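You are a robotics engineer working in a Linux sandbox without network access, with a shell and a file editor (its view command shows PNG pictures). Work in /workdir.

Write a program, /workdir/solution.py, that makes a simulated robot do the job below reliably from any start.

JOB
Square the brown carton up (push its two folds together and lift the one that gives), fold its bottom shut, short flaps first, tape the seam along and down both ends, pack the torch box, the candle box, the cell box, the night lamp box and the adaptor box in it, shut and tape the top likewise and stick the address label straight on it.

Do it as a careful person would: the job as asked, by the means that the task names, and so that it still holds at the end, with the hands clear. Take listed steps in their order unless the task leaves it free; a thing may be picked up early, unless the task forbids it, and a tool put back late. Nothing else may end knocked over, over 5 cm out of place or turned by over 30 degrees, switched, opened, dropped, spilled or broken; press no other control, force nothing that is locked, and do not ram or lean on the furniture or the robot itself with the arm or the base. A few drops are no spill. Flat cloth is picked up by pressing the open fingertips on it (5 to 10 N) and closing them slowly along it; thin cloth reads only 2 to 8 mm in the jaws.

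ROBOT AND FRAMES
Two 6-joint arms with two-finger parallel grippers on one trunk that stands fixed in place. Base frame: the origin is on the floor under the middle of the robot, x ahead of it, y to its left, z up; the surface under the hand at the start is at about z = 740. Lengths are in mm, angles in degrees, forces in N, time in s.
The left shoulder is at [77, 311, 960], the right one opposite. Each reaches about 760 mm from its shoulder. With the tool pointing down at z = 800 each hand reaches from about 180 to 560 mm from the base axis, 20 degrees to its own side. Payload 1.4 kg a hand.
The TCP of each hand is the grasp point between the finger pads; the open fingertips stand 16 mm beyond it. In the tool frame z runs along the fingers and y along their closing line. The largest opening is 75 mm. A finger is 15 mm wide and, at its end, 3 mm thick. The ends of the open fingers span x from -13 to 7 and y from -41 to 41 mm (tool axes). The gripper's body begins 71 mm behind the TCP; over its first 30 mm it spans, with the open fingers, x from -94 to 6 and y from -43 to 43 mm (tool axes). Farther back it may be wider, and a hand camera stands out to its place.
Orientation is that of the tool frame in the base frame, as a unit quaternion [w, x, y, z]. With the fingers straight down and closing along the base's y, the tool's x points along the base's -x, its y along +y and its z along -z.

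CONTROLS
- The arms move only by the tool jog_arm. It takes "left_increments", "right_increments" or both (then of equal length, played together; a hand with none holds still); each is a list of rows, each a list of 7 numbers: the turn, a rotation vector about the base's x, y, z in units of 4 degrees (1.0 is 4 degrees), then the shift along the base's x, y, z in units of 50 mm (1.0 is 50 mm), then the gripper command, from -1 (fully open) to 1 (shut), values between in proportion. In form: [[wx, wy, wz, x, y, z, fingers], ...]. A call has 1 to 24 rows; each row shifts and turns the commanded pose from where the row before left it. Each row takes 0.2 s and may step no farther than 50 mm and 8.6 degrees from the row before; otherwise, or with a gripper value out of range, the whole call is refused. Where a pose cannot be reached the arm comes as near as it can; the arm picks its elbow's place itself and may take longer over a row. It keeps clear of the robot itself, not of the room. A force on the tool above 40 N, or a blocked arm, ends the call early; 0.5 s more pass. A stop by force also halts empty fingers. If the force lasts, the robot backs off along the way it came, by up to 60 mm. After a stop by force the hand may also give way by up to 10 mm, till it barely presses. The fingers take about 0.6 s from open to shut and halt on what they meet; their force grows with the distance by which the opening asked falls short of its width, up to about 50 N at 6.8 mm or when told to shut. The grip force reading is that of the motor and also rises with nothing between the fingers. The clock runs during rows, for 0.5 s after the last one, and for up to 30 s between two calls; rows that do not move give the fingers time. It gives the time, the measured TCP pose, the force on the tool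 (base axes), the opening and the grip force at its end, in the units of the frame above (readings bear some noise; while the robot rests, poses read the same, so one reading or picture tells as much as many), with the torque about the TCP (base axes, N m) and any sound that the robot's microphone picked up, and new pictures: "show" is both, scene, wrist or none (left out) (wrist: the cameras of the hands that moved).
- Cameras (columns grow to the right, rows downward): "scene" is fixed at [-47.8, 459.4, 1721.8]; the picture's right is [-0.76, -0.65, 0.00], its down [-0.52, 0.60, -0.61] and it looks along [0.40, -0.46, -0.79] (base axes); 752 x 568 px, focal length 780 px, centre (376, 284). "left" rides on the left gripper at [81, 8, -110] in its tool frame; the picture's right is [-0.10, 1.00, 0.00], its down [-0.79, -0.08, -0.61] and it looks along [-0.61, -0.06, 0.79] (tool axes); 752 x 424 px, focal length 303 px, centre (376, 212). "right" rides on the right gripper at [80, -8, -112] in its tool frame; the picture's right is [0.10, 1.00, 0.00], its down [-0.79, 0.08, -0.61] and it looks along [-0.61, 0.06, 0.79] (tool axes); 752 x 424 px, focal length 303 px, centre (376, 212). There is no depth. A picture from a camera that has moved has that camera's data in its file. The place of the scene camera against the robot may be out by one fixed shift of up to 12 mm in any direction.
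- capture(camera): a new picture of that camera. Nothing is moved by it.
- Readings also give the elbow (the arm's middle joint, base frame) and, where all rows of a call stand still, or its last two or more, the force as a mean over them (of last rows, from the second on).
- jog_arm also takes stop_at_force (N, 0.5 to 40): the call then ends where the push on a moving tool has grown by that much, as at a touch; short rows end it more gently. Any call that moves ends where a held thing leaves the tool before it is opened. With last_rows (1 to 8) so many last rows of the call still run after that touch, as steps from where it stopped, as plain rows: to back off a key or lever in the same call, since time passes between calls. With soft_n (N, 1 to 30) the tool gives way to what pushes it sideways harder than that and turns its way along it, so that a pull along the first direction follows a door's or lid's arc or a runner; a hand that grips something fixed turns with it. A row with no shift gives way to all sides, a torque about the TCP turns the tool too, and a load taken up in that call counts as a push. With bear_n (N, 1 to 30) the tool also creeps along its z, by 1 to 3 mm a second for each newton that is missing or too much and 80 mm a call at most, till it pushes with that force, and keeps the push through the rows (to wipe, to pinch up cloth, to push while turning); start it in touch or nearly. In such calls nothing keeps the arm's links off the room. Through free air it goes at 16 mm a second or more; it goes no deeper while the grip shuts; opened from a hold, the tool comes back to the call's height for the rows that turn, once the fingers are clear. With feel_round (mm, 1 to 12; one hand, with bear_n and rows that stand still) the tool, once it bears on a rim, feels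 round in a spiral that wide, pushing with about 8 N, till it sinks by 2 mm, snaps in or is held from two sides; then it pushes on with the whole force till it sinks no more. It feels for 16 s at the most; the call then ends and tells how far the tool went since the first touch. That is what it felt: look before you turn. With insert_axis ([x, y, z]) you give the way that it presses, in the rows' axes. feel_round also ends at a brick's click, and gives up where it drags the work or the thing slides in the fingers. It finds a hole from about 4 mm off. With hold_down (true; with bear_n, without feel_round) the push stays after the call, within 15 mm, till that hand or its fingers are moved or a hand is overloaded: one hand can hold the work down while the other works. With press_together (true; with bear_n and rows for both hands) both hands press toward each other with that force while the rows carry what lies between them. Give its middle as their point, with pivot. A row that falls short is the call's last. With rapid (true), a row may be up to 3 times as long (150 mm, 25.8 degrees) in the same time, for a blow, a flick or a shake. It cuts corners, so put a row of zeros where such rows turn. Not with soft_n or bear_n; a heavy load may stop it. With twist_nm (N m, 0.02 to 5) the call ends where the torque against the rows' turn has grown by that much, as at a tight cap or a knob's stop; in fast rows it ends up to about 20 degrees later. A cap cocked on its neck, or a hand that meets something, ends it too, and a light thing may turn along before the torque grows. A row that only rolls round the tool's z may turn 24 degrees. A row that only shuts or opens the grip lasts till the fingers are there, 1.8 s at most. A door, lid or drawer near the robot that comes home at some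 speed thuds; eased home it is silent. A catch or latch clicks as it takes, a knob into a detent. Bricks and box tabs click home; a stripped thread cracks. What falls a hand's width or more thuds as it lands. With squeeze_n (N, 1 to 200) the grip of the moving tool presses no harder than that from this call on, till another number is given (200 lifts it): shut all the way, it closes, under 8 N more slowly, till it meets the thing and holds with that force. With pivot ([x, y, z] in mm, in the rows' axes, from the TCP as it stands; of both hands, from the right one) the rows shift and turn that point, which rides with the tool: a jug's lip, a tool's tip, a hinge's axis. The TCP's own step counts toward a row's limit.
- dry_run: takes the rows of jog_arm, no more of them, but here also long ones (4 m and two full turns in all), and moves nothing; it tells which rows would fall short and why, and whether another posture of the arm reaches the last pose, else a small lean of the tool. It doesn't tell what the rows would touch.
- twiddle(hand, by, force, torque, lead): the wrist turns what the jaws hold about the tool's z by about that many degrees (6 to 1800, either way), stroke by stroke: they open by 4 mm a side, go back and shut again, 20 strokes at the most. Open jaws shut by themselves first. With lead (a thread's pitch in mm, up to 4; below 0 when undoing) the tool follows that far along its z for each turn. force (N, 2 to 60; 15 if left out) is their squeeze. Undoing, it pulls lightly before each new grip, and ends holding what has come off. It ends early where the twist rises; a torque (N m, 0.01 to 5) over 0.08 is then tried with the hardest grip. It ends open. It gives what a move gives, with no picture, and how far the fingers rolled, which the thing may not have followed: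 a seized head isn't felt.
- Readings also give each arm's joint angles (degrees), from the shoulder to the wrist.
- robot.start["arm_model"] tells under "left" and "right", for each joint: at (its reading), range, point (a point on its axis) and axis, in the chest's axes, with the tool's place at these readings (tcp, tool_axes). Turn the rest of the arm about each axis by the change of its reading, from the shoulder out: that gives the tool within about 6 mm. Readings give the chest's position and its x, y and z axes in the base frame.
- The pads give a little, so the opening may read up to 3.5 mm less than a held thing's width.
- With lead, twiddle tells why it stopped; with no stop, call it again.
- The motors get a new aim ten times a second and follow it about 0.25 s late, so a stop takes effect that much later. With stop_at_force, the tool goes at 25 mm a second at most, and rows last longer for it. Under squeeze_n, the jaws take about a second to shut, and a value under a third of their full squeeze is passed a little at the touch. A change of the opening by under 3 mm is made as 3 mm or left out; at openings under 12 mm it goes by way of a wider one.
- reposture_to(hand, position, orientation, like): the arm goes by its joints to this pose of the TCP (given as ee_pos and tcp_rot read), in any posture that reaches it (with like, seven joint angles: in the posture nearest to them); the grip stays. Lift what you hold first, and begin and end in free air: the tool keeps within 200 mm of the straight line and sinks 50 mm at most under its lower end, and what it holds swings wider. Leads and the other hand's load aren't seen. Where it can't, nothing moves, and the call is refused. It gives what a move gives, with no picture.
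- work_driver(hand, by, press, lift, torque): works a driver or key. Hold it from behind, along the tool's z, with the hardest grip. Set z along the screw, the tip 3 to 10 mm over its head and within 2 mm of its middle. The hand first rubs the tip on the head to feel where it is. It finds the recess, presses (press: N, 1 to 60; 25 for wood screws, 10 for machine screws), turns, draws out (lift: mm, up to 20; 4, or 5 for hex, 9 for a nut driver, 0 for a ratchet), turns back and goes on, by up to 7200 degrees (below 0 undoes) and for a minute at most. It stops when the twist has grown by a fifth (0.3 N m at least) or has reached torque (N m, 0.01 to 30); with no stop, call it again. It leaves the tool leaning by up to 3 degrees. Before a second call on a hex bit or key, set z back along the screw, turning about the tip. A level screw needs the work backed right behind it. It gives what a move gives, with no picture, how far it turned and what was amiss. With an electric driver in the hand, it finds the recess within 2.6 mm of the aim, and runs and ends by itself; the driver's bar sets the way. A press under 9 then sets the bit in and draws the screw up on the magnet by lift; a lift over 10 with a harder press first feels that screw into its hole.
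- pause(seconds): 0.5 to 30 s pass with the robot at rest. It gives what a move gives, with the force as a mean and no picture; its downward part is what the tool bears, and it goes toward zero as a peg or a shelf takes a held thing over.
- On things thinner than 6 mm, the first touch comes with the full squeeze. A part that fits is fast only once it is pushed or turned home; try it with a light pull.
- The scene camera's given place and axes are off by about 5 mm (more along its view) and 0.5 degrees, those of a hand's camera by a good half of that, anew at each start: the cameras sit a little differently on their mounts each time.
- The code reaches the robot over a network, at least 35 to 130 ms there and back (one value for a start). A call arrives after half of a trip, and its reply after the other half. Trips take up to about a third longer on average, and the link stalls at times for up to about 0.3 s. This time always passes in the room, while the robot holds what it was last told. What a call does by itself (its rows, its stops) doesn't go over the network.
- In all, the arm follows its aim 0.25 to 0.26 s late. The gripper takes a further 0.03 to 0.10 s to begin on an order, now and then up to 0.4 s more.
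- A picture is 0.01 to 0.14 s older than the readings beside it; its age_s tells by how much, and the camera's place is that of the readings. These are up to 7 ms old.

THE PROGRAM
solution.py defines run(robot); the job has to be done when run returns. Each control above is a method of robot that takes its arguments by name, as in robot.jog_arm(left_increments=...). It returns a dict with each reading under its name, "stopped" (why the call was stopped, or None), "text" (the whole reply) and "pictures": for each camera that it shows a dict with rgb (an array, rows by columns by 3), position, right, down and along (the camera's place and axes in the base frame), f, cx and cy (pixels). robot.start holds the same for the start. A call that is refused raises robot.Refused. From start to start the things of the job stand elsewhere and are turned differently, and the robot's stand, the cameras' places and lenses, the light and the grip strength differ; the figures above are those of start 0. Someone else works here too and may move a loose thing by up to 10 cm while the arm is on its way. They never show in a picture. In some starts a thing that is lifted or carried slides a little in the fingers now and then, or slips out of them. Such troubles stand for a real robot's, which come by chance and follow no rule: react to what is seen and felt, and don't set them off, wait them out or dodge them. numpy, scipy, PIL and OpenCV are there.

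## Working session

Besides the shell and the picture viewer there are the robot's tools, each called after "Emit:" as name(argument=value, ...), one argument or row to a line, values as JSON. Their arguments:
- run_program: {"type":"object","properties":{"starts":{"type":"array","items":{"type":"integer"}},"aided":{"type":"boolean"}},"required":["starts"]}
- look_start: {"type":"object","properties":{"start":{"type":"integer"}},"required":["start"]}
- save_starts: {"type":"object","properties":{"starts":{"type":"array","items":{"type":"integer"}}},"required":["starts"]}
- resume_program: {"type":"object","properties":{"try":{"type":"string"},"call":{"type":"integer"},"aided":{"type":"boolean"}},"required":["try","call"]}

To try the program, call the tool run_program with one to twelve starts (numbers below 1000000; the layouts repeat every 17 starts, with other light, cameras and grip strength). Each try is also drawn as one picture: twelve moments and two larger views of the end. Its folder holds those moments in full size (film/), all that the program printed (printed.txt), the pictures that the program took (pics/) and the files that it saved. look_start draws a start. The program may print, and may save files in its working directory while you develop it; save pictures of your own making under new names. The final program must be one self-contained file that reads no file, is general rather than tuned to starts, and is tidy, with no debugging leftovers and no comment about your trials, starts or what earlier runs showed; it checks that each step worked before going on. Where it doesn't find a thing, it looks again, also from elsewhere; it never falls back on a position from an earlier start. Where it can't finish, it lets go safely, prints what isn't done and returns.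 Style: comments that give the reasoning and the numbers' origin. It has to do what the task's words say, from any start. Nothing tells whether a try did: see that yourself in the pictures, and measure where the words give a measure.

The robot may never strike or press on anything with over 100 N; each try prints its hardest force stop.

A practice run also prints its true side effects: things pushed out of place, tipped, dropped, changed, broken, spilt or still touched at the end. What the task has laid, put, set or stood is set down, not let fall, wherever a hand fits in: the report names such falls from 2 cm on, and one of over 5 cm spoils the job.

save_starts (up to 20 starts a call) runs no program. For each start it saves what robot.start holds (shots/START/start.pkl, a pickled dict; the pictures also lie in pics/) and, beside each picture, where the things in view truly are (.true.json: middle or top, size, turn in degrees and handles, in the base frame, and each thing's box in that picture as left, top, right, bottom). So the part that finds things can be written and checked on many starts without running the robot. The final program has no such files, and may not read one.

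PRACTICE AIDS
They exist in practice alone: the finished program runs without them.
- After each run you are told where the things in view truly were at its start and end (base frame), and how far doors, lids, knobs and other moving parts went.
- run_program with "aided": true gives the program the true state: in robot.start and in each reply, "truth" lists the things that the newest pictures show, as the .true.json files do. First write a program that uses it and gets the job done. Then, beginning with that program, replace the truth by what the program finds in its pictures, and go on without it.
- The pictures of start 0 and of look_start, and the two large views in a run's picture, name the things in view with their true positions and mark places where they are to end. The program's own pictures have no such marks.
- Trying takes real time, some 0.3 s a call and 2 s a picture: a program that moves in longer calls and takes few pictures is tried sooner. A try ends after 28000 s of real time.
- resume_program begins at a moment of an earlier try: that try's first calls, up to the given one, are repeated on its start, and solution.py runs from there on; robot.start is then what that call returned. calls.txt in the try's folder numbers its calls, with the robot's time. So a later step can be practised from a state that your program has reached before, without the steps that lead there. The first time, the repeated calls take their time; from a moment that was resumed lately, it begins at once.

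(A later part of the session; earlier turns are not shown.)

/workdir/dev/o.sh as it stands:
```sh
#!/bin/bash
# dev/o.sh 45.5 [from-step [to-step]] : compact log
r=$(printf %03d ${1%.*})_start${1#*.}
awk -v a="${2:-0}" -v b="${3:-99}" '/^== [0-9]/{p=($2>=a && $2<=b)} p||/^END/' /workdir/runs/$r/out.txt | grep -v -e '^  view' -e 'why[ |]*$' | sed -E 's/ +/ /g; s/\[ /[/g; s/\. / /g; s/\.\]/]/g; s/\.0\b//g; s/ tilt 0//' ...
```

```bash
cd /workdir; cat src/c_* src/d_* src/e_*
```

```text
# ---------------------------------------------------------------------------------------------
# Moving. The joints are soft, so the command leads them: by their give under the force that is
# wanted, by their friction, and by whatever lag the last reading still showed.
# ---------------------------------------------------------------------------------------------

FRICTION = vec(0.15, 0.5, 0.35, 0.25, 0.25, 0.25)   # degrees by which a moving joint trails
ROW_TIME, ROW_SHIFT, ROW_TURN, ROWS = 0.2, 48.0, 8.3, 24
NO_PUSH = (vec(0, 0, 0), vec(0, 0, 0))


class Trouble(Exception):
    """A step has not worked."""


class Arm(Linkage):
    """What is known about one arm. Readings and commands are those of the `ideal` linkage."""

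    least_bend = 12.0       # toward a pose that is out of reach, the elbow keeps off its stop

    def __init__(self, hand):
        super().__init__(hand)
        self.ideal = Linkage(hand)
        self.offset = np.zeros(6)       # true joint angles less their readings
        self.reading = self.command = None
        self.opening = self.width = FULL_OPENING
        self.force = np.zeros(3)
        self.lag = np.zeros(6)
        self.sense = np.zeros(6)        # the way in which each joint last moved
        self.push = NO_PUSH             # (force in base axes, point in the tool frame)
        self.weight = NO_PUSH           # likewise, to bear what is carried
        self.holds = self.held = None   # the name of what is carried, and that thing

    @property
    def q(self):
        return self.ideal.joints(self.reading)[0] + self.offset

    @property
    def pose(self):
        return self.tool_pose(self.q)

    @property
    def load(self):
        return None if self.held is None else fill(self.held.blocks(), 45)

    def spare(self, q):
        return np.minimum(super().spare(q), super().spare(q - self.offset))

    def lead(self, q, push):
        return sum(self.give(q, *load) for load in (push, self.weight) if load is not NO_PUSH) - self.offset

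    def commands(self, path, push):
        """The joint commands that take the arm through the joint angles of `path`."""
        out, before = [self.ideal.joints(self.command)[0]], self.q
        for q in path:
            self.sense = np.where(np.abs(q - before) > 0.15, np.sign(q - before), self.sense)
            out.append(np.clip(q + self.lead(q, push) + self.lag + FRICTION * self.sense,
                               JOINT_LOW + [0, 0, 2, 0, 0, 0], JOINT_HIGH))
            before = q
        self.push = push
        return np.array(out)

    def lag_now(self):
        return (self.ideal.joints(self.command)[0] - self.q - self.lead(self.q, self.push)
                - FRICTION * self.sense)


class Motion:
    """Both arms, moved along paths of joint angles."""

    def __init__(self, robot):
        self.robot, self.heard = robot, ""
        self.arm = {hand: Arm(hand) for hand in HANDS}
        self.read(robot.start)
        for hand, arm in self.arm.items():
            arm.opening = arm.width
            self.anchor(hand)

    def read(self, reply):
        self.reply = reply
        self.heard += "".join(line for line in reply["text"].splitlines() if "heard" in line)
        for hand, arm in self.arm.items():
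            arm.reading = shift(reply[hand + "_ee_pos"])
            arm.reading[:3, :3] = Rotation.from_quat(np.roll(reply[hand + "_tcp_rot"], -1)).as_matrix()
            arm.width, arm.force = reply[hand + "_width"], vec(*reply[hand + "_contact_force"])

    def send(self, poses, **options):
        """Command these poses, one a row. False if the robot would not go all the way."""
        rows = {}
        for hand, way in poses.items():
            arm, way = self.arm[hand], np.concatenate([[self.arm[hand].command], way])
            turns = rotation_vector(way[1:] @ inverse(way[:-1])) / 4
            fingers = np.full((len(turns), 1), np.clip(1 - 2 * arm.opening / FULL_OPENING, -1, 1))
            rows[hand] = np.hstack([turns, np.diff(origin(way), axis=0) / 50, fingers]).tolist()
            arm.command = way[-1]
        for first in range(0, len(turns), ROWS):
            part = {hand + "_increments": r[first:first + ROWS] for hand, r in rows.items()}
            self.read(self.robot.jog_arm(**part, **options))
            stopped = self.reply["stopped"]
            if stopped or "out of reach" in self.reply["text"]:
                for hand in poses:
                    self.anchor(hand)
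                if stopped:
                    raise Trouble(str(stopped))
                return False
        return True

    def anchor(self, hand):
        """After a call has ended early the command is unknown; this sets it to the reading."""
        arm, reply = self.arm[hand], self.reply
        arm.command, arm.lag, arm.push = arm.reading, np.zeros(6), NO_PUSH
        try:
            self.read(self.robot.reposture_to(
                hand=hand, position=list(reply[hand + "_ee_pos"]),
                orientation=list(reply[hand + "_tcp_rot"]), like=list(reply[hand + "_joint angles"])))
        except self.robot.Refused:
            arm.command = arm.ideal.tool_pose(arm.q - arm.offset + arm.give(arm.q, -arm.force, (0, 0, 0)))

    def follow(self, paths, pushes=None, speed=80.0, learn=0.0):
        """Take the arms through equally long paths of joint angles, ending with the given pushes.

        `learn` is the share of the remaining error that later commands make up for."""
        knots = {h: self.arm[h].commands(path, (pushes or {}).get(h, NO_PUSH))
                 for h, path in paths.items()}
        count = len(next(iter(knots.values())))

        def poses_at(times):
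            return {h: self.arm[h].ideal.tool_pose(vec(*[np.interp(times, range(count), j) for j in k.T]))
                    for h, k in knots.items()}

        fine = np.linspace(0, count - 1, 24 * count)
        step = min(ROW_SHIFT, speed * ROW_TIME)
        turn = min(ROW_TURN, step / 3)      # a degree swings the wrist by about 3 mm
        lengths = np.max([np.maximum(norm(np.diff(origin(p), axis=0)) / step,
                                     norm(rotation_vector(p[1:] @ inverse(p[:-1]))) / turn)
                          for p in poses_at(fine).values()], 0)
        along = np.r_[0, np.cumsum(lengths + 1e-9)]
        # Fast moves begin and end with shorter rows, so that the soft wrist does not swing.
        ramp = [0.3, 0.65] if speed > 100 and along[-1] > 1 else []
        sizes = np.cumsum(ramp + [1] * int(np.ceil(along[-1] - 2 * sum(ramp))) + ramp[::-1])
        done = self.send(poses_at(np.interp(sizes / sizes[-1] * along[-1], along, fine)))
        for hand in paths if done else ():
            arm = self.arm[hand]
            arm.lag = arm.lag + learn * (arm.lag_now() - arm.lag)
        return done

    def move(self, poses, pushes=None, speed=80.0, learn=0.0):
        """The same for one tool pose, or a list of them, for each hand."""
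        paths = {h: self.arm[h].joints(np.reshape(p, (-1, 4, 4)))[0] for h, p in poses.items()}
        return self.follow(paths, pushes, speed, learn)

    def settle(self, poses, within=1.5, speed=80.0):
        """Go to poses in free air and correct until the fingertips are there."""
        for _ in range(4):
            self.move(poses, speed=speed, learn=0.9)
            if all(norm(origin(self.arm[h].pose) - origin(p)) < within for h, p in poses.items()):
                break

    def relax(self, *hands):
        """Forget the lag that was learnt under a load."""
        for hand in hands:
            self.arm[hand].lag = np.zeros(6)

    def fingers(self, hand, opening, squeeze=200, rows=3):
        """Open or shut one hand at rest; gives the width that it then reads."""
        arm = self.arm[hand]
        arm.opening = opening
        self.send({hand: [arm.command] * rows}, squeeze_n=squeeze)
        return arm.width

    def wait(self, seconds):
        self.read(self.robot.pause(seconds=seconds))


# ---------------------------------------------------------------------------------------------
# The things of the job, each made of blocks. Their sizes are those of the real things.
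# ---------------------------------------------------------------------------------------------

TABLE, TABLE_SIZE = 740.0, vec(700, 930, 1)
LENGTH, WIDTH, DEPTH, FLAP, CARD = 220.0, 150.0, 102.0, 75.0, 3.5   # from crease to crease
FAR, LEFT, NEAR, RIGHT = range(4)       # the carton's sides, counted round its z from its +x
UPPER, LOWER = range(2)
BOXES = {"torch box": (125, 38, 38), "candle box": (130, 46, 30), "cell box": (68, 48, 24),
         "night lamp box": (75, 50, 40), "adaptor box": (66, 50, 40)}
BOX_COLOURS = dict(zip(BOXES, ("black", "white", "orange", "blue", "green")))
LABEL, LABEL_LEVEL = vec(114, 76, 0.3), TABLE + 75
BOARD_LEAN, BOARD_LEVEL = 30.0, TABLE + 133

# The tape gun lies on its side. Its origin is the middle of the handle; x runs toward the roller.
GUN_LEVEL = TABLE + 29
HANDLE = vec(128, 19.5, 31)
ROLL, ROLL_RADIUS, HUB_RADIUS = vec(129.3, 26.3, 0), 54.0, 37.0
ROLLER, ROLLER_RADIUS = vec(234.2, -33.2, 0), 12.0
GUN_WEIGHT, GUN_BALANCE = 4.0, vec(135, 15, 0)


def block(middle, size):
    return shift(middle), vec(*size) / 2


# The robot's own deck, mast and arm mounts, which it refuses to touch.
BODY = [block((0, 0, 832), (330, 900, 66)), block((0, 0, 1300), (80, 80, 900)),
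        block((60, 300, 930), (100, 100, 120)), block((60, -300, 930), (100, 100, 120))]


class Thing:
    """A rigid thing, made of the blocks `parts`. In a picture it is found by its `marks` and
    measured by the outline of its `skin`, both lists of (colour, block), and by its `rims`, which
    are circles (middle, radius)."""

    hand = None

    def __init__(self, pose, parts, skin=(), marks=(), rims=()):
        self.pose, self.parts, self.skin, self.marks, self.rims = pose, parts, skin, marks, rims

    def blocks(self):
        return [(self.pose @ pose, half) for pose, half in self.parts]

    def looks(self):
        return [(colour, (self.pose @ pose, half)) for colour, (pose, half) in self.skin]

    def but(self, **changes):
        other = copy.deepcopy(self)
        vars(other).update(changes)
        return other

    def away_from(self, other):
        """How far it lies from another copy of itself, at the corner that differs most."""
        return norm(corners(self.blocks()) - corners(other.blocks())).max()

    def varied(self, by):
        """A copy, shifted (three numbers) and turned (three more) about its origin, or in the axes
        of the hand that holds it."""
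        axes = shift(origin(self.pose)) if self.hand is None else self.hand
        return self.but(pose=axes @ twist(by) @ inverse(axes) @ self.pose)


class Box(Thing):
    """One of the boxes to pack. Its `size` is taken along the axes of its pose."""

    def __init__(self, name, pose, size=None):
        self.name, self.size, colour = name, vec(*BOXES[name]) if size is None else size, BOX_COLOURS[name]
        body, lid = block((0, 0, 0), self.size), block(self.size * (0, 0, 0.5), self.size * (1, 1, 0.01))
        # The white box's sides are as grey as the table, and the black one is known by its print.
        shown = lid if colour == "white" else body
        super().__init__(pose, [body], [(colour, shown)], [("yellow" if colour == "black" else colour, shown)])

    def reframed(self, turn):
        """The same box, described in axes that are turned by right angles."""
        return Box(self.name, self.pose @ turn, np.abs(rotate(inverse(turn), self.size)))

    def tumbled(self):
        """The ways in which it could lie on the table here, one for each face."""
        sizes = [self.size[list(order)] for order in ((0, 1, 2), (0, 2, 1), (2, 1, 0))]
        return [Box(self.name, levelled(self.pose, TABLE + size[2] / 2), size) for size in sizes]


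def gun_at(pose):
    handle, hub = block((4, 0, 0), HANDLE), block(ROLL + (0, 0, 24), (52, 52, 2))
    roll = [(shift(ROLL) @ rz(angle), vec(47, 27, 28)) for angle in (0, 60, 120)]
    rims = [(middle + (0, 0, 25), radius)
            for middle, radius in ((ROLL, ROLL_RADIUS), (ROLL, HUB_RADIUS), (ROLLER, ROLLER_RADIUS))]
    return Thing(pose, [handle, block(ROLLER + (-18, 10, 0), (60, 44, 56))] + roll,
                 [("red", handle)], [("red", handle), ("red", hub)], rims)


def feeder_at(pose):
    """The label feeder. Its origin is the middle of the label, which sticks out toward -x."""
    label, body = block((0, 0, 0), LABEL), block((32, 0, -38), (109, 113, 74))
    return Thing(pose, [label, body], [("white", label), ("black", body)])


def board_at(pose):
    """The leaflet that leans at the back of the table."""
    sheet = ry(BOARD_LEAN), vec(2, 420, 297) / 2
    return Thing(pose, [sheet], [("white", sheet)])


def table_at(pose):
    """The table's top. Its parts are the spaces to keep out of: the strip at its back where spares
    are kept, the wall behind it, and what stands on the benches to its left and right."""
    border = [b for s in (-1, 1) for b in (block((335 * s, 0, 0), (30, 930, 1)), block((0, 450 * s, 0), (700, 30, 1)))]
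    return Thing(pose, [block((260, 0, 30), (180, 930, 60)), block((400, 0, 300), (100, 2000, 600)),
                        block((0, 700, 35), (700, 400, 70)), block((0, 840, 100), (700, 400, 200)),
                        block((230, 700, 130), (240, 440, 260)), block((50, -740, 125), (600, 400, 250))],
                 [("grey", block((0, 0, 0), TABLE_SIZE))], [("grey", strip) for strip in border])


class Carton(Thing):
    """A tube of four walls with a flap at both ends of each.

    The origin is the tube's middle, z its axis and x the way of the seams. `corner` is the angle
    between the walls; `flaps[level, side]` is 0 in line with the wall and 90 when shut."""

    def __init__(self, pose, corner=90.0):
        super().__init__(pose, [])
        self.corner, self.flaps = corner, np.zeros((2, 4))

    def wall(self, side):
        """The frame on the middle of a wall's inner face, with x pointing outward."""
        half_turn = self.pose @ rz(180 * (side // 2))
        if side in (FAR, NEAR):
            return half_turn @ shift(LENGTH / 2, 0, 0) @ rz(self.corner - 90)
        return half_turn @ shift(vec(cos(self.corner), sin(self.corner), 0) * WIDTH / 2) @ rz(90)

    def flap(self, side, level=UPPER, angle=None):
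        """The frame on a flap's crease, with z running up the flap."""
        angle = self.flaps[level, side] if angle is None else angle
        crease = DEPTH / 2 - (4 if side in (FAR, NEAR) else 0)    # short flaps lie under long ones
        return self.wall(side) @ rx(180 * level) @ shift(0, 0, crease) @ ry(-angle)

    def panel(self, side, level=None):
        """The block of a wall or, given a level, of a flap."""
        span = WIDTH if side in (FAR, NEAR) else LENGTH
        if level is None:
            return self.wall(side) @ shift(CARD / 2, 0, 0), vec(CARD, span, DEPTH) / 2
        span -= 2 * CARD if side in (FAR, NEAR) else 0
        return self.flap(side, level) @ shift(CARD / 2, 0, FLAP / 2), vec(CARD, span, FLAP) / 2

    def blocks(self, without=()):
        return [self.panel(side, level) for side in range(4) for level in (None, UPPER, LOWER)
                if (side, level) not in without]

    def looks(self):
        return [("brown", panel) for panel in self.blocks()]

    def varied(self, by):
        """The seventh number changes the corner, and eight more change the flaps."""
        other = super().varied(by)
        other.corner, other.flaps = self.corner + by[6], self.flaps + np.reshape(by[7:], (2, 4))
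        # The wall that it may be lying on stays where it is.
        other.pose = other.but(corner=self.corner).wall(RIGHT) @ inverse(other.wall(RIGHT)) @ other.pose
        return other

    def bed(self):
        """When it lies on a long wall: the frame on the table under that wall's middle, with the
        upper flaps toward -x and the far wall toward -y."""
        return self.wall(RIGHT) @ shift(CARD, 0, 0) @ ry(-90) @ rz(180)

    def lying(self, bed, corner):
        other = self.but(pose=np.eye(4), corner=corner)
        return other.but(pose=bed @ inverse(other.bed()))

    def folded(self, sides, angle):
        other = self.but()
        other.flaps[UPPER, list(sides)] = angle
        return other


def fill(blocks, spacing):
    """Balls spread through the blocks, about `spacing` apart."""
    balls = []
    for pose, half in blocks:
        radius = np.clip(half.min(), 5, spacing / 2)
        inner = np.maximum(half - 0.7 * radius, 0) * (half > radius)
        grid = np.meshgrid(*[np.linspace(-i, i, int(np.ceil(2 * i / spacing)) + 1) for i in inner])
        balls.append(move_balls(pose, vec(*grid, radius).reshape(-1, 4)))
    return np.vstack(balls)


def corners(blocks):
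    signs = vec(*np.meshgrid(*[(-1, 1)] * 3)).reshape(-1, 3)
    return np.concatenate([place_all(pose, signs * half) for pose, half in blocks], -2)


# ---------------------------------------------------------------------------------------------
# Planning. A step fixes where the fingertips go; how the hand leans and rolls there is searched
# for. Every near miss adds to a risk, which reaches 1 where something would touch.
# ---------------------------------------------------------------------------------------------

MOST_RISK = 4.0
DOWNWARD = vec(0, 0, -1)
FINGER_COUNT = 2 * len(FINGER)
HAND_COUNT = FINGER_COUNT + len(PALM)
UPPER_ARM = slice(HAND_COUNT, HAND_COUNT + len(ARM[0][1]))
ARM_COUNT = HAND_COUNT + sum(len(balls) for _, balls in ARM)


def nearness(gap, scale):
    return np.exp(np.minimum(-np.asarray(gap, float) / scale, 200))


def sparse(balls):
    """Fewer balls for the fingers, enough to keep two arms apart."""
    return np.concatenate([balls[..., :FINGER_COUNT:3, :], balls[..., FINGER_COUNT:, :]], -2)


def near(blocks, balls):
    """Those of the blocks that any of the balls may come close to."""
    low, high = (f(balls[..., :3].reshape(-1, 3), 0) for f in (np.min, np.max))
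    return [(pose, half) for pose, half in blocks
            if pose.ndim > 2 or norm(origin(pose) - np.clip(origin(pose), low, high)) < norm(half) + 70]


def least(risk, low, high, samples=300, rounds=7):
    """The least risk that is found between the bounds, and its row of numbers."""
    row, merit = search(lambda rows: -np.log(risk(rows) + 1e-6), low, high, samples, rounds)
    return np.exp(-merit), row


def choose(risk, low, high, what, samples=300, rounds=7):
    """The least risky row of numbers between the bounds. A poor one is searched for again."""
    found = []
    for effort in (1, 2, 3):
        found.append(least(risk, low, high, samples * effort, rounds * effort))
        value, row = min(found, key=lambda pair: pair[0])
        if value < 0.5 * effort:
            break
    if value > 0.4 or what not in ("move the arm", "look"): log("  plan", what, row, "risk %.2f" % value)  # DEBUG
    if value > 0.4: explain(risk, row)  # DEBUG
    if value > MOST_RISK:
        raise Trouble("no room to " + what)
    return row


def touching(attitude, point, way, opening=0):
    """The pose of this attitude in which the fingertips, coming along `way`, touch the point;
    and where they do, in the tool frame."""
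    attitude = shift(-origin(attitude)) @ attitude
    balls = hand_balls(opening)[[0, 2, 5, len(FINGER), len(FINGER) + 2, len(FINGER) + 5]]
    ahead = rotate(inverse(attitude), way)
    share = np.exp(ahead @ balls[:, :3].T + balls[:, 3])
    mean = share / share.sum(-1, keepdims=True) @ balls
    spot = mean[..., :3] + mean[..., 3:] * ahead
    return shift(point) @ attitude @ shift(-spot), spot


def raised(height):
    return shift(0, 0, height)


def between(start, end, share):
    """The pose that lies this share of the way from one pose to another."""
    turn = twist(np.r_[0, 0, 0, share * rotation_vector(end @ inverse(start))])
    return shift(origin(start) + share * (origin(end) - origin(start))) @ turn @ shift(-origin(start)) @ start


class Planner(Motion):
    """Motion that keeps clear of the things on the table."""

    def __init__(self, robot):
        super().__init__(robot)
        self.things = {}
        self.picked_from = self.gun_home = None

    def blocks(self, *without):
        return [b for name, thing in self.things.items() if name not in without for b in thing.blocks()]

    def carried(self):
        return [(arm.pose @ pose, half) for arm in self.arm.values() if arm.held for pose, half in arm.held.blocks()]

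    def balls(self, hand):
        arm = self.arm[hand]
        return arm.balls(arm.q, arm.width, arm.load)

    def arm_risk(self, balls, blocks, touched=()):
        """The risk for one arm among blocks. Only the fingers may meet those that are `touched`."""
        gap, body = gaps(balls, near(blocks, balls)), gaps(balls[..., FINGER_COUNT:, :], BODY)
        body[..., UPPER_ARM.start - FINGER_COUNT:UPPER_ARM.stop - FINGER_COUNT] = 100
        gap[..., FINGER_COUNT:] = np.minimum(gap[..., FINGER_COUNT:], body)
        rest = balls[..., FINGER_COUNT:ARM_COUNT, :]
        rest = np.minimum(gaps(rest, touched), rest[..., 2] - rest[..., 3] - TABLE)
        gap[..., FINGER_COUNT:ARM_COUNT] = np.minimum(gap[..., FINGER_COUNT:ARM_COUNT], rest)
        # The scales grow with the error in where each part truly is.
        parts = np.split(gap, [FINGER_COUNT, HAND_COUNT, ARM_COUNT], -1)
        return sum(nearness(p.min(-1), scale) for p, scale in zip(parts, (2, 4, 7, 5)) if p.size)

    def refusal(self, joints, opening, pushes={}, alone=False):
        """The risk that the robot won't go there. It judges the commands, not the true poses."""
        total, balls = 0, []
        for hand, arm in self.arm.items():
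            if hand in joints:
                q = joints[hand] + arm.lead(joints[hand], pushes.get(hand, NO_PUSH))
                balls.append(sparse(np.delete(arm.ideal.balls(q, opening[hand]), UPPER_ARM, -2)))
                total = total + nearness(gaps(balls[-1], BODY).min(-1) - 8, 3) + nearness(arm.ideal.spare(q), 2)
            elif not alone:
                balls.append(sparse(arm.ideal.balls(arm.ideal.joints(arm.command)[0], arm.opening)))
        return total if alone else total + nearness(gap_between(*balls), 4)

    def risk(self, tools, opening, blocks, touched=(), load={}, alone=False, margin=0, pushes={}):
        """The risk with the hands at these poses. A hand that isn't named stays, unless `alone`."""
        opening = opening if isinstance(opening, dict) else dict.fromkeys(tools, opening)
        total, joints, balls = 0, {}, {}
        for hand, tool in tools.items():
            joints[hand], spare = self.arm[hand].joints(tool)
            balls[hand] = self.arm[hand].balls(joints[hand], opening[hand], load.get(hand)) + (0, 0, 0, margin)
            total = total + nearness(spare - 3, 3) + self.arm_risk(balls[hand], blocks, touched)
        if not alone:
            pair = [sparse(balls[h] if h in balls else self.balls(h)) for h in HANDS]
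            total = total + nearness(gap_between(*pair), 5)
        return total + self.refusal(joints, opening, pushes, alone)

    def way_to(self, hand, end):
        """Joint angles that lead to `end`: on a straight line, or bulging round what is between."""
        arm, blocks, other = self.arm[hand], self.blocks(), sparse(self.balls(OTHER[hand]))
        start, opening, load = arm.q, max(arm.width, arm.opening), arm.load
        ends = arm.balls(np.array([start, end]), opening, load)
        count = int(np.clip(norm(ends[1] - ends[0]).max() / 25, 9, 24))
        share = (1 - cos(np.linspace(0, 180, count + 1)))[:, None] / 2

        def way(bulge):
            hump = np.sqrt(sin(180 * share))
            return start + (end - start) * share + hump * (bulge[..., None, :6] + bulge[..., None, 6:] * (2 * share - 1))

        def room(balls):
            return np.minimum(gaps(balls, near(blocks, balls)), balls[..., 2] - balls[..., 3] - TABLE)

        def risk(bulge):
            q = way(bulge)[..., 1:-1, :]
            balls = arm.balls(q, opening, load)
            # A fast arm strays by 2 cm. Near an end, where it is slow, it only has to gain room.
            wanted = np.min([np.minimum(room(at) - 6 + 0.2 * norm(balls - at), 24) for at in ends], 0)
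            risks = (nearness((room(balls) - wanted).min(-1), 2.5) + self.arm_risk(balls, [])
                     + nearness(gap_between(sparse(balls), other) - min(apart - 10, 25), 4)
                     + self.refusal({hand: q}, {hand: opening}))
            return 0.5 * risks.max(-1) + 0.1 * ((bulge / most) ** 2).sum(-1)

        apart, most = gap_between(sparse(ends), other).min(), np.tile(vec(35, 45, 45, 60, 45, 60), 2)
        if risk(0 * most) < 0.15:
            return way(0 * most)[1:]
        # Cubes make the search try small bulges most.
        row = choose(lambda rows: risk(rows**3 * most), -np.ones(12), np.ones(12), "move the arm", 150, 5)
        return way(row**3 * most)[1:]

    def travel(self, hand, goal, speed=240.0, opening=None):
        """Go to a pose through free air."""
        arm = self.arm[hand]
        arm.opening = arm.opening if opening is None else opening
        for _ in range(3):
            self.relax(hand)
            done = self.follow({hand: self.way_to(hand, arm.joints(goal)[0])}, speed=speed, learn=0.7)
            if done or norm(origin(arm.pose) - origin(goal)) < 20:
                return
        raise Trouble("the arm was stopped on its way")

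    def take(self, hand, name, weight=NO_PUSH):
        """From now on the thing rides with the hand; `arm.held` has its pose in the tool frame."""
        arm, thing = self.arm[hand], self.things.pop(name)
        self.picked_from = thing.pose
        arm.holds, arm.held, arm.weight = name, thing.but(pose=inverse(arm.pose) @ thing.pose), weight

    def release(self, hand, opening=FULL_OPENING):
        arm = self.arm[hand]
        self.things[arm.holds] = arm.held.but(pose=levelled(arm.pose @ arm.held.pose, origin(self.picked_from)[2]))
        arm.holds, arm.held, arm.weight = None, None, NO_PUSH
        self.fingers(hand, opening)

    def press(self, hand, touch, force, speed=60.0):
        """Bear down with the fingertips; `touch` is what `touching` gives."""
        self.move({hand: touch[0]}, {hand: (vec(0, 0, -force), touch[1])}, speed)
```

```bash
cd /workdir; W=190 dev/o.sh 49.22 0 0 | head -80
```

```text
== 0 squaring the carton call 43 t=60 cpu=12
 see #48 carton 0.95 [411 -40 745] -90.1 c 1.1 [0 0 0 0] err [-1 -0 -0] | [410, 35, 742] yaw -90 lw=2 rw=2
 plan stand the carton [429 -10.3 -39.5] risk 0.23
 plan square up [17 -2.6 21.4 18.2 -39.9] risk 0.04
 see #53 carton 0.96 [416 -38 746] -90.5 c 1.3 [-0 3 -0 2] err [5 1 0] | [410, 35, 742] yaw -90 lw=2 rw=2
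 slid [-122.9 21.2 7.3]
 pin 0.8 7 2.3 2.9 #61 [410, 35, 742] yaw -90 lw=2 rw=2
 >> 66 stopped in row 4 (right hand): the force on the tool passed its limit at 40 N (the readings are from after the stop); the commanded pose is now the measured one
!! TROUBLE stopped in row 4 (right hand): the force on the tool passed its limit at 40 N (the readings are from after the stop); the commanded pose is now the measured one #68 [410, 35, 742]
 see #77 carton 0.94 [415 -40 745] -91.8 c 1.5 [0 0 0 0] err [-1 0 -0] | [416, 34, 742] yaw -92 lw=2 rw=2
 plan stand the carton [428.1 -6.5 -39.1] risk 0.23
 plan square up [17 -2.2 21.1 17.6 -40.7] risk 0.03
 see #82 carton 0.96 [415 -40 746] -91.7 c 2 [-0 1 -0 0] err [-1 1 -0] | [416, 34, 742] yaw -92 lw=2 rw=2
 slid [-125.2 20.5 7.6]
 pin 0.9 7 -0.7 2.8 #93 [416, 34, 742] yaw -92 lw=2 rw=2
 >> 98 stopped in row 4 (right hand): the force on the tool passed its limit at 40 N (the readings are from after the stop); the commanded pose is now the measured one
!! TROUBLE stopped in row 4 (right hand): the force on the tool passed its limit at 40 N (the readings are from after the stop); the commanded pose is now the measured one #100 [416, 34, 742
 see #109 carton 0.97 [420 -42 746] -93 c 1.8 [0 0 0 0] err [5 -1 -0] | [416, 34, 742] yaw -92 lw=2 rw=2
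 plan stand the carton [429.9 -7.7 -39.3] risk 0.23
 plan square up [17.1 -3.4 20.2 18 -41 ] risk 0.03
 >> 111 left hand out of reach, approached as far as the arm can: row 3 (row 3: joint 4 at its end (1 is at the shoulder); short by 24 mm and 4 degrees)
 see #116 carton 0.96 [419 -40 746] -93 c 1.8 [-0 1 -0 0] err [5 -0 -0] | [416, 34, 742] yaw -92 lw=2 rw=2
 slid [-124.9 21.7 7.3]
 pin 0.7 7 -1.2 2.9 #124 [416, 34, 742] yaw -92 lw=2 rw=2
 13 [6 -7 -3] 42
 25 [9 -6 -2] 41.8
 36 [6 -2 1] 42 #133 [416, 34, 742] yaw -92 bbf=2 lw=35 rw=35
 see #141 carton 0.93 [426 -31 758] -90.7 c 11.2 [0 0 0 0] err [1 -0 -0] | [424, 42, 742] yaw -90 lw=11 rw=11
 plan square up [20.8 6.5 0 6.4 -33.1] risk 0.05
 see #146 carton 0.95 [426 -31 757] -90.7 c 10.7 [-1 0 -1 -0] err [0 0 -0] | [424, 42, 742] yaw -90 lw=11 rw=11
 24 [-0 9 16] 41.8
 37 [0 5 12] 42.9
 49 [-1 0 8] 43.5
 62 [4 -8 0] 44.7
 75 [7 -11 -13] 51.6
 87 [7 -12 -21] 64.1
 >> 161 stopped in row 4 (right hand): the force on the tool passed its limit at 40 N (the readings are from after the stop); the commanded pose is now the measured one
!! TROUBLE stopped in row 4 (right hand): the force on the tool passed its limit at 40 N (the readings are from after the stop); the commanded pose is now the measured one #164 [430, 53, 746
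END 0 squaring the carton: stopped in row 4 (right hand): the force on the tool passed its limit at 40 N (the readings are from after the stop); the commanded pose is now the measured one
```

```bash
cd /workdir; ls; ls -d */049* 2>/dev/null; ls runs 2>/dev/null | tail -8; cat dev/o.sh; cat dev/dbg.py
```

```text
dev
old
pics
runs
shots
solution.py
src
start0
runs/049_start18
runs/049_start22
runs/049_start31
runs/049_start33
045_start5
046_start5
047_start5
048_start5
049_start18
049_start22
049_start31
049_start33
#!/bin/bash
# dev/o.sh 45.5 [from-step [to-step]] : compact log
r=$(printf %03d ${1%.*})_start${1#*.}
awk -v a="${2:-0}" -v b="${3:-99}" '/^== [0-9]/{p=($2>=a && $2<=b)} p||/^END/' /workdir/runs/$r/out.txt | grep -v -e '^  view' -e 'why[ |]*$' | sed -E 's/ +/ /g; s/\[ /[/g; s/\. / /g; s/\.\]/]/g; s/\.0\b//g; s/ tilt 0//' | awk '{ if ($1 ~ /^#/) printf "%s", $0; else printf "\n%s", $0 }' | cut -c1-${W:-190}; echo
import pickle, builtins, base64, time, traceback, sys
np.set_printoptions(precision=1, suppress=True, linewidth=200)
def log(*a):
    with open('out.txt','a') as f: builtins.print(*[round(float(x),1) if isinstance(x,(float,np.floating)) else x for x in a],file=f)
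def truth(rep): return {t['name']:t for t in rep.get('truth',[])}
def brief(T):
    o=[]
    for n,t in sorted(T.items()):
        if 'carton' not in n or 'leaflet' in n or 'inside' in n: continue
        if 'now' in t: o.append('' if abs(t['now'])<1.5 or 'back wall' in n else ''.join(w[0] for w in n.split()[2:])+f"={t['now']:.0f}")
        else: o.append(f"{[int(v) for v in t['centre']]} yaw {t.get('yaw')} tilt {t.get('tilt')}")
    return ' '.join(filter(None,o))
class Spy:
    """counts calls, logs unusual reply lines"""
    def __init__(s,r,n=0): s.r=r;s.n=n;s.start=r.start;s.Refused=r.Refused;s.T=truth(r.start);s.t=r.start.get('time',0);s.G=np.eye(4);s.last={k:v for k,v in r.start.items() if k.startswith(('left_','right_'))}
    def __getattr__(s,name):
        def f(**k):
            try: rep=getattr(s.r,name)(**k)
            except s.Refused as e: s.n+=1;log('  >> REFUSED',s.n,name,str(e)[:200]);raise
            s.n+=1;s.T.update(truth(rep));s.t=rep.get('time',s.t)
            if name=='capture':
                with open('shots.pkl','ab') as f: pickle.dump(dict(n=s.n,camera=k['camera'],truth=truth(rep),last=s.last,pic={a:b for a,b in rep.get('pictures',{}).get(k['camera'],{}).items() if a!='rgb'}),f)
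            else:
                s.last={k:v for k,v in rep.items() if k.startswith(('left_','right_'))}
                for l in rep['text'].split('\n'):
                    if l and not l.startswith(('left_','right_','chest','time','left joints allow','right joints allow','truth','stops so','heard: rip','heard: snap')): log('  >>',s.n,l[:200])
            return rep
        return f
def peek(bot,*cams):
    for c in cams or ('scene',): bot.robot.capture(camera=c)
    log('   #%d'%bot.robot.n,brief(bot.robot.T))
def judge(bot,name,thing):
    T=bot.robot.T;G=bot.robot.G;o=['   see #%d %s %.2f'%(bot.robot.n,name,thing.proof)]
    if name=='carton':
        o+=[origin(thing.pose).round(),heading(thing.pose),'c',thing.corner,thing.flaps[0].round()]
        if 'brown carton' in T: o+=['err',min((place(G@thing.wall(s),(CARD/2,0,0))-T['brown carton']['centre'] for s in (LEFT,RIGHT)),key=norm).round(),'|',brief(T)]
    else:
        t=T.get({'gun':'red tape gun','feeder':'address label'}.get(name,name));o+=[origin(thing.pose).round(),heading(thing.pose)]
        if t: o+=['err',(place(G@thing.pose,(93.3,17.5,0) if name=='gun' else (0,0,0))-t['centre']).round(),wrap(heading(G@thing.pose)-t['yaw'],90),'tilt',t.get('tilt')]
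    log(*o)
def state(bot):
    th=lambda t:None if t is None else (type(t).__name__,vars(t))
    return dict(things={n:th(t) for n,t in bot.things.items()},cams={n:vars(c) for n,c in bot.cameras.items()},G=bot.robot.G,
        arms={h:dict({k:v for k,v in vars(a).items() if k not in('ideal',)},held=th(a.held)) for h,a in bot.arm.items()},
        rest={k:v for k,v in vars(bot).items() if k not in('robot','arm','things','cameras','reply')},n=bot.robot.n)
def restore(bot,S):
    def th(t):
        if t is None: return None
        o=object.__new__(globals()[t[0]]);vars(o).update(t[1]);return o
    bot.things={n:th(t) for n,t in S['things'].items()};bot.things.update({n:Box(n,t.pose,2*t.parts[0][1]) for n,t in bot.things.items() if n in BOXES});vars(bot).update(S['rest']);bot.robot.G=S['G'];bot.robot.n=S['n']
    for n,c in S['cams'].items(): vars(bot.cameras[n]).update(c)
    for h,a in S['arms'].items(): vars(bot.arm[h]).update(a,held=th(a['held']))
def explain(risk,row):
    g=globals();old=g['nearness'];o=[]
    def spy(gap,scale):
        v=old(gap,scale)
        if np.max(v)>.22:
            n=sys._getframe(1).f_code.co_name
            o.append(f"{ {('<genexpr>',2):'finger',('<genexpr>',4):'palm',('<genexpr>',7):'arm',('<genexpr>',5):'load',('risk',3):'joint',('risk',5):'pair',('way_in_risk',6):'rim',('way_in_risk',3):'wall'}.get((n,scale),n+str(scale))}:{np.min(gap):.0f}")
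        if sys._getframe(1).f_code.co_name=='risk' and scale==3: o.insert(len(o)-(np.max(v)>.1),'|')
        return v
    g['nearness']=spy;risk(row[None]);g['nearness']=old;log('     why',*o)
#--
def pack(v): return ('thing',type(v).__name__,vars(v)) if isinstance(v,Thing) else [pack(x) for x in v] if isinstance(v,list) else v
_glance=Watcher.glance
def glance(bot,name,cameras,*a,**k):
    with open('glances.pkl','ab') as f: pickle.dump((bot.robot.n,name,tuple(cameras),state(bot),pack(list(a))),f)
    return _glance(bot,name,cameras,*a,**k)
Watcher.glance=glance
def debug_run(robot,first=0,last=99,S=None,tries=9):
    spy=Spy(robot);t0=time.process_time();end='all done'
    if S:
        a=Motion.anchor;Motion.anchor=lambda *a:None;bot=Watcher(spy);Motion.anchor=a;restore(bot,pickle.loads(base64.b64decode(S)))
    else: bot=Watcher(spy)
    k=-1;name='survey'
    try:
        if not S:
            perform(bot,Watcher.survey,3);t=spy.T.get('brown carton')
            if t:
                c=Carton(np.eye(4),2.);P=shift(*t['centre'][:2],TABLE+CARD)@rz(t['yaw']+90)@np.array([[0,0,-1,0],[-1,0,0,0],[0,1,0,0],[0,0,0,1.]])@shift(-origin(c.wall(RIGHT)))
                spy.G=P@inverse(bot.things['carton'].pose)
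            log('gauge',origin(spy.G),heading(spy.G),*[a.offset for a in bot.arm.values()])
            for n,t in bot.things.items(): judge(bot,n,t)
        for k,(name,step,n) in list(enumerate(STEPS))[first:last]:
            log('== %d %s call %d t=%.0f cpu=%.0f'%(k,name,spy.n,spy.t,time.process_time()-t0));pickle.dump(state(bot),open('state_%d.pkl'%k,'wb'))
            perform(bot,step,min(n,tries))
        pickle.dump(state(bot),open('state_%d.pkl'%(k+1),'wb'));log('== end call %d t=%.0f cpu=%.0f'%(spy.n,spy.t,time.process_time()-t0))
        bot.rest(*HANDS)
    except (Trouble,robot.Refused) as e: end='%d %s: %s'%(k,name,e)
    except Exception: end=traceback.format_exc()[-900:]
    peek(bot);log('END',end)
```

```bash
cd /workdir; ls runs/049_start22 | head -20; sed -n '60,68p;152,162p' runs/049_start22/calls.txt | cut -c1-260; ls runs/049_start22/pics | tr '\n' ' ' | cut -c1-1500; cat src/b_*
```

```text
calls.txt
film
film.png
glances.pkl
out.txt
pics
printed.txt
shots.pkl
solution.py
state_0.pkl
60 91.5 s jog_arm
61 91.6 s capture
62 92.5 s jog_arm
63 93.3 s jog_arm
64 94.4 s jog_arm
65 95.3 s jog_arm
66 96.6 s jog_arm
67 97.3 s reposture_to
68 97.3 s capture
152 201.5 s jog_arm
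153 202.2 s jog_arm
154 203.7 s jog_arm
155 206.0 s jog_arm
156 207.1 s jog_arm
157 208.3 s jog_arm
158 209.9 s jog_arm
159 211.8 s jog_arm
160 213.6 s jog_arm
161 215.1 s jog_arm
162 215.9 s reposture_to
000_left.json 000_left.png 000_right.json 000_right.png 000_scene.json 000_scene.png 007_left.json 007_left.png 009_left.json 009_left.png 012_left.json 012_left.png 014_left.json 014_left.png 017_left.json 017_left.png 019_left.json 019_left.png 022_left.json 022_left.png 024_left.json 024_left.png 026_left.json 026_left.png 030_right.json 030_right.png 032_right.json 032_right.png 035_right.json 035_right.png 037_right.json 037_right.png 040_right.json 040_right.png 042_right.json 042_right.png 045_right.json 045_right.png 047_right.json 047_right.png 049_right.json 049_right.png 052_scene.json 052_scene.png 056_left.json 056_left.png 057_right.json 057_right.png 058_scene.json 058_scene.png 062_left.json 062_left.png 063_right.json 063_right.png 064_scene.json 064_scene.png 073_left.json 073_left.png 081_scene.json 081_scene.png 090_left.json 090_left.png 091_right.json 091_right.png 092_scene.json 092_scene.png 096_left.json 096_left.png 097_right.json 097_right.png 098_scene.json 098_scene.png 110_left.json 110_left.png 118_scene.json 118_scene.png 126_left.json 126_left.png 127_right.json 127_right.png 128_scene.json 128_scene.png 134_left.json 134_left.png 135_right.json 135_right.png 136_scene.json 136_scene.png 145_left.json 145_left.png 155_scene.json 155_scene.png 162_left.json 162_left.png 163_right.json 163_right.png 164_scene.json 164_scene.png 167_left.json 167_left.png 168_right.json 168_right.png 169_scene.json 169_scene.png 188_scene.json 188_scene.png 194_s
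# ---------------------------------------------------------------------------------------------
# The arms. Link lengths and ranges are those of robot.start["arm_model"]; its third joint never
# moves and is left out. The elbow stops at about 20 degrees, short of its listed range.
# ---------------------------------------------------------------------------------------------

HANDS = ("left", "right")
OTHER = {"left": "right", "right": "left"}
MIRROR = {"left": -1.0, "right": 1.0}
ARM_BASE = {"left": vec(60, 300, 960), "right": vec(60, -300, 960)}
JOINT_LOW = vec(-148, -88, 20, -88, 2, -118)
JOINT_HIGH = vec(173, 118, 165, 88, 178, 118)
FLANGE = ry(90) @ shift(44, 0, 166.3)       # from the wrist's centre to the TCP
STIFFNESS = vec(80, 80, 80, 10, 10, 10)     # N m per radian: reported force over the joints' lag
DOWN = ry(180)                              # fingers down, camera on the robot's side
TIP = 16.0                                  # the fingertips lie this far beyond the TCP
FULL_OPENING = 75.0


def _row(start, end, count):
    return np.linspace(start, end, count)


# Balls (x, y, z, radius) that fill the hand, measured in pictures of one hand taken by the other.
# A finger is a wedge, straight on the camera's side; its y counts from its inner face.
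FINGER = np.vstack([_row((7 - r, y, z, r), (back, y, z, r), count) for z, y, r, back, count in (
    (13.5, 1, 2.5, -5, 3), (7, 1.5, 3, -10, 3), (0, 2, 3.5, -15, 4), (-8, 3, 4, -21, 4),
    (-18, 4.5, 5.5, -29, 4), (-30, 6.5, 7, -40, 4), (-44, 9, 9.5, -62, 5), (-60, 11, 12, -81, 5))])
PALM = np.vstack(
    [_row((x, -33, -79, 11), (x, 33, -79, 11), 4) for x in (-84, -44, -4)]      # finger rails
    + [_row((-44, 0, -105, 31), (-44, 0, -166, 31), 3), [(-78, 0, -95, 17)],    # motors
       _row((-6, 0, -122, 8), (64, 0, -120, 8), 6), [(86, 0, -117, 21)]])       # stalk and camera
ARM = ((1, _row((0, 0, 90, 35), (0, 0, 264, 45), 4)),                           # (link, its balls)
       (2, _row((40, 0, 50, 36), (245, 0, 60, 36), 6)),
       (3, np.array([(76, 0, 58, 38), (33, 0, 28, 36)], float)))


def hand_balls(opening):
    finger = FINGER + [0, opening / 2, 0, 0]
    return np.vstack([finger, finger * [1, -1, 1, 1], PALM])


def move_balls(pose, balls):
    centres = place_all(pose, balls[:, :3])
    return np.concatenate([centres, np.broadcast_to(balls[:, 3:], centres.shape[:-1] + (1,))], -1)


def gaps(balls, blocks):
    """For each ball, its distance from the nearest block. A block is (pose, half sizes)."""
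    centres, nearest = balls[..., :3].astype(np.float32), np.float32(500)
    for pose, half in blocks:
        pose = pose.astype(np.float32)
        d = np.abs((centres - origin(pose)[..., None, :]) @ pose[..., :3, :3]) - np.float32(half)
        x, y, z = np.moveaxis(d, -1, 0)
        outside = np.sqrt(np.maximum(x, 0) ** 2 + np.maximum(y, 0) ** 2 + np.maximum(z, 0) ** 2)
        nearest = np.minimum(nearest, outside + np.minimum(np.maximum(np.maximum(x, y), z), 0))
    return nearest - balls[..., 3]


def gap_between(a, b):
    """The distance between two sets of balls."""
    a, b = a.astype(np.float32), b.astype(np.float32)
    pa, pb = a[..., :3], b[..., :3]
    square = ((pa**2).sum(-1)[..., :, None] + (pb**2).sum(-1)[..., None, :]
              - 2 * pa @ np.swapaxes(pb, -1, -2))
    return (np.sqrt(np.abs(square)) - a[..., :, None, 3] - b[..., None, :, 3]).min((-1, -2))


class Linkage:
    """The geometry of one arm."""

    least_bend = 0.0

    def __init__(self, hand, error=np.zeros(6)):
        self.mirror, self.base = MIRROR[hand], shift(ARM_BASE[hand]) @ twist(error)

    def links(self, q):
        """The frame after each of the six joints."""
        q, s = np.moveaxis(np.asarray(q, float), -1, 0), self.mirror
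        frames = [self.base @ rz(s * q[0])]
        for step in (shift(20, 0, 0) @ ry(q[1]), shift(0, 0, 264) @ ry(q[2] - 90),
                     shift(245, 0, 60) @ ry(q[3]), shift(74, 0, 0) @ rz(s * (90 - q[4])), rx(s * q[5])):
            frames.append(frames[-1] @ step)
        return frames

    def tool_pose(self, q):
        return self.links(q)[-1] @ FLANGE

    def joints(self, tool):
        """Joint angles for a tool pose, and the degrees left to the nearest limit (< 0: no reach)."""
        s, wrist = self.mirror, inverse(self.base) @ tool @ inverse(FLANGE)
        x, y, z = np.moveaxis(origin(wrist), -1, 0)
        azimuth = atan2(y, x)
        m = rz(-azimuth) @ wrist
        yaw = np.degrees(np.arcsin(np.clip(m[..., 1, 0], -1, 1)))
        pitch = wrap(atan2(-m[..., 2, 0], m[..., 0, 0]) - 60) + 60
        roll = atan2(-m[..., 1, 2], m[..., 1, 1])
        out, up = np.hypot(x, y) - 20 - 74 * cos(pitch), z + 74 * sin(pitch)
        upper, fore, span = 264.0, np.hypot(245, 60), np.hypot(out, up)
        bend = np.degrees(np.arccos(np.clip((span**2 - upper**2 - fore**2) / (2 * upper * fore), -1, 1)))
        lacking = np.maximum(0, self.least_bend - bend)
        bend = bend + lacking
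        shoulder = atan2(out, up) - atan2(fore * sin(bend), upper + fore * cos(bend))
        elbow = bend + atan2(60, 245)
        q = vec(s * azimuth, shoulder, elbow, pitch + 90 - shoulder - elbow, 90 - s * yaw, s * roll)
        return q, self.spare(q) - lacking - np.maximum(0, span - upper - fore) / 3

    def spare(self, q):
        return np.minimum(q - JOINT_LOW, JOINT_HIGH - q).min(-1)

    def give(self, q, force, at):
        """How far the command has to lead the joints for the tool point `at` to push with `force`."""
        s, frames = self.mirror, self.links(q)
        point = place(frames[-1] @ FLANGE, at)
        axes = ((2, s), (1, 1), (1, 1), (1, 1), (2, -s), (0, s))
        torque = [sign * (np.cross(f[..., :3, axis], point - origin(f)) * force).sum(-1) / 1000
                  for f, (axis, sign) in zip(frames, axes)]
        return np.degrees(vec(*torque) / STIFFNESS)

    def balls(self, q, opening, load=None):
        """The balls of fingers, palm, arm and whatever it carries, in this order."""
        frames = self.links(q)
        tool = frames[-1] @ FLANGE
        parts = [move_balls(tool, hand_balls(opening))] + [move_balls(frames[i], b) for i, b in ARM]
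        return np.concatenate(parts + ([] if load is None else [move_balls(tool, load)]), -2)
```

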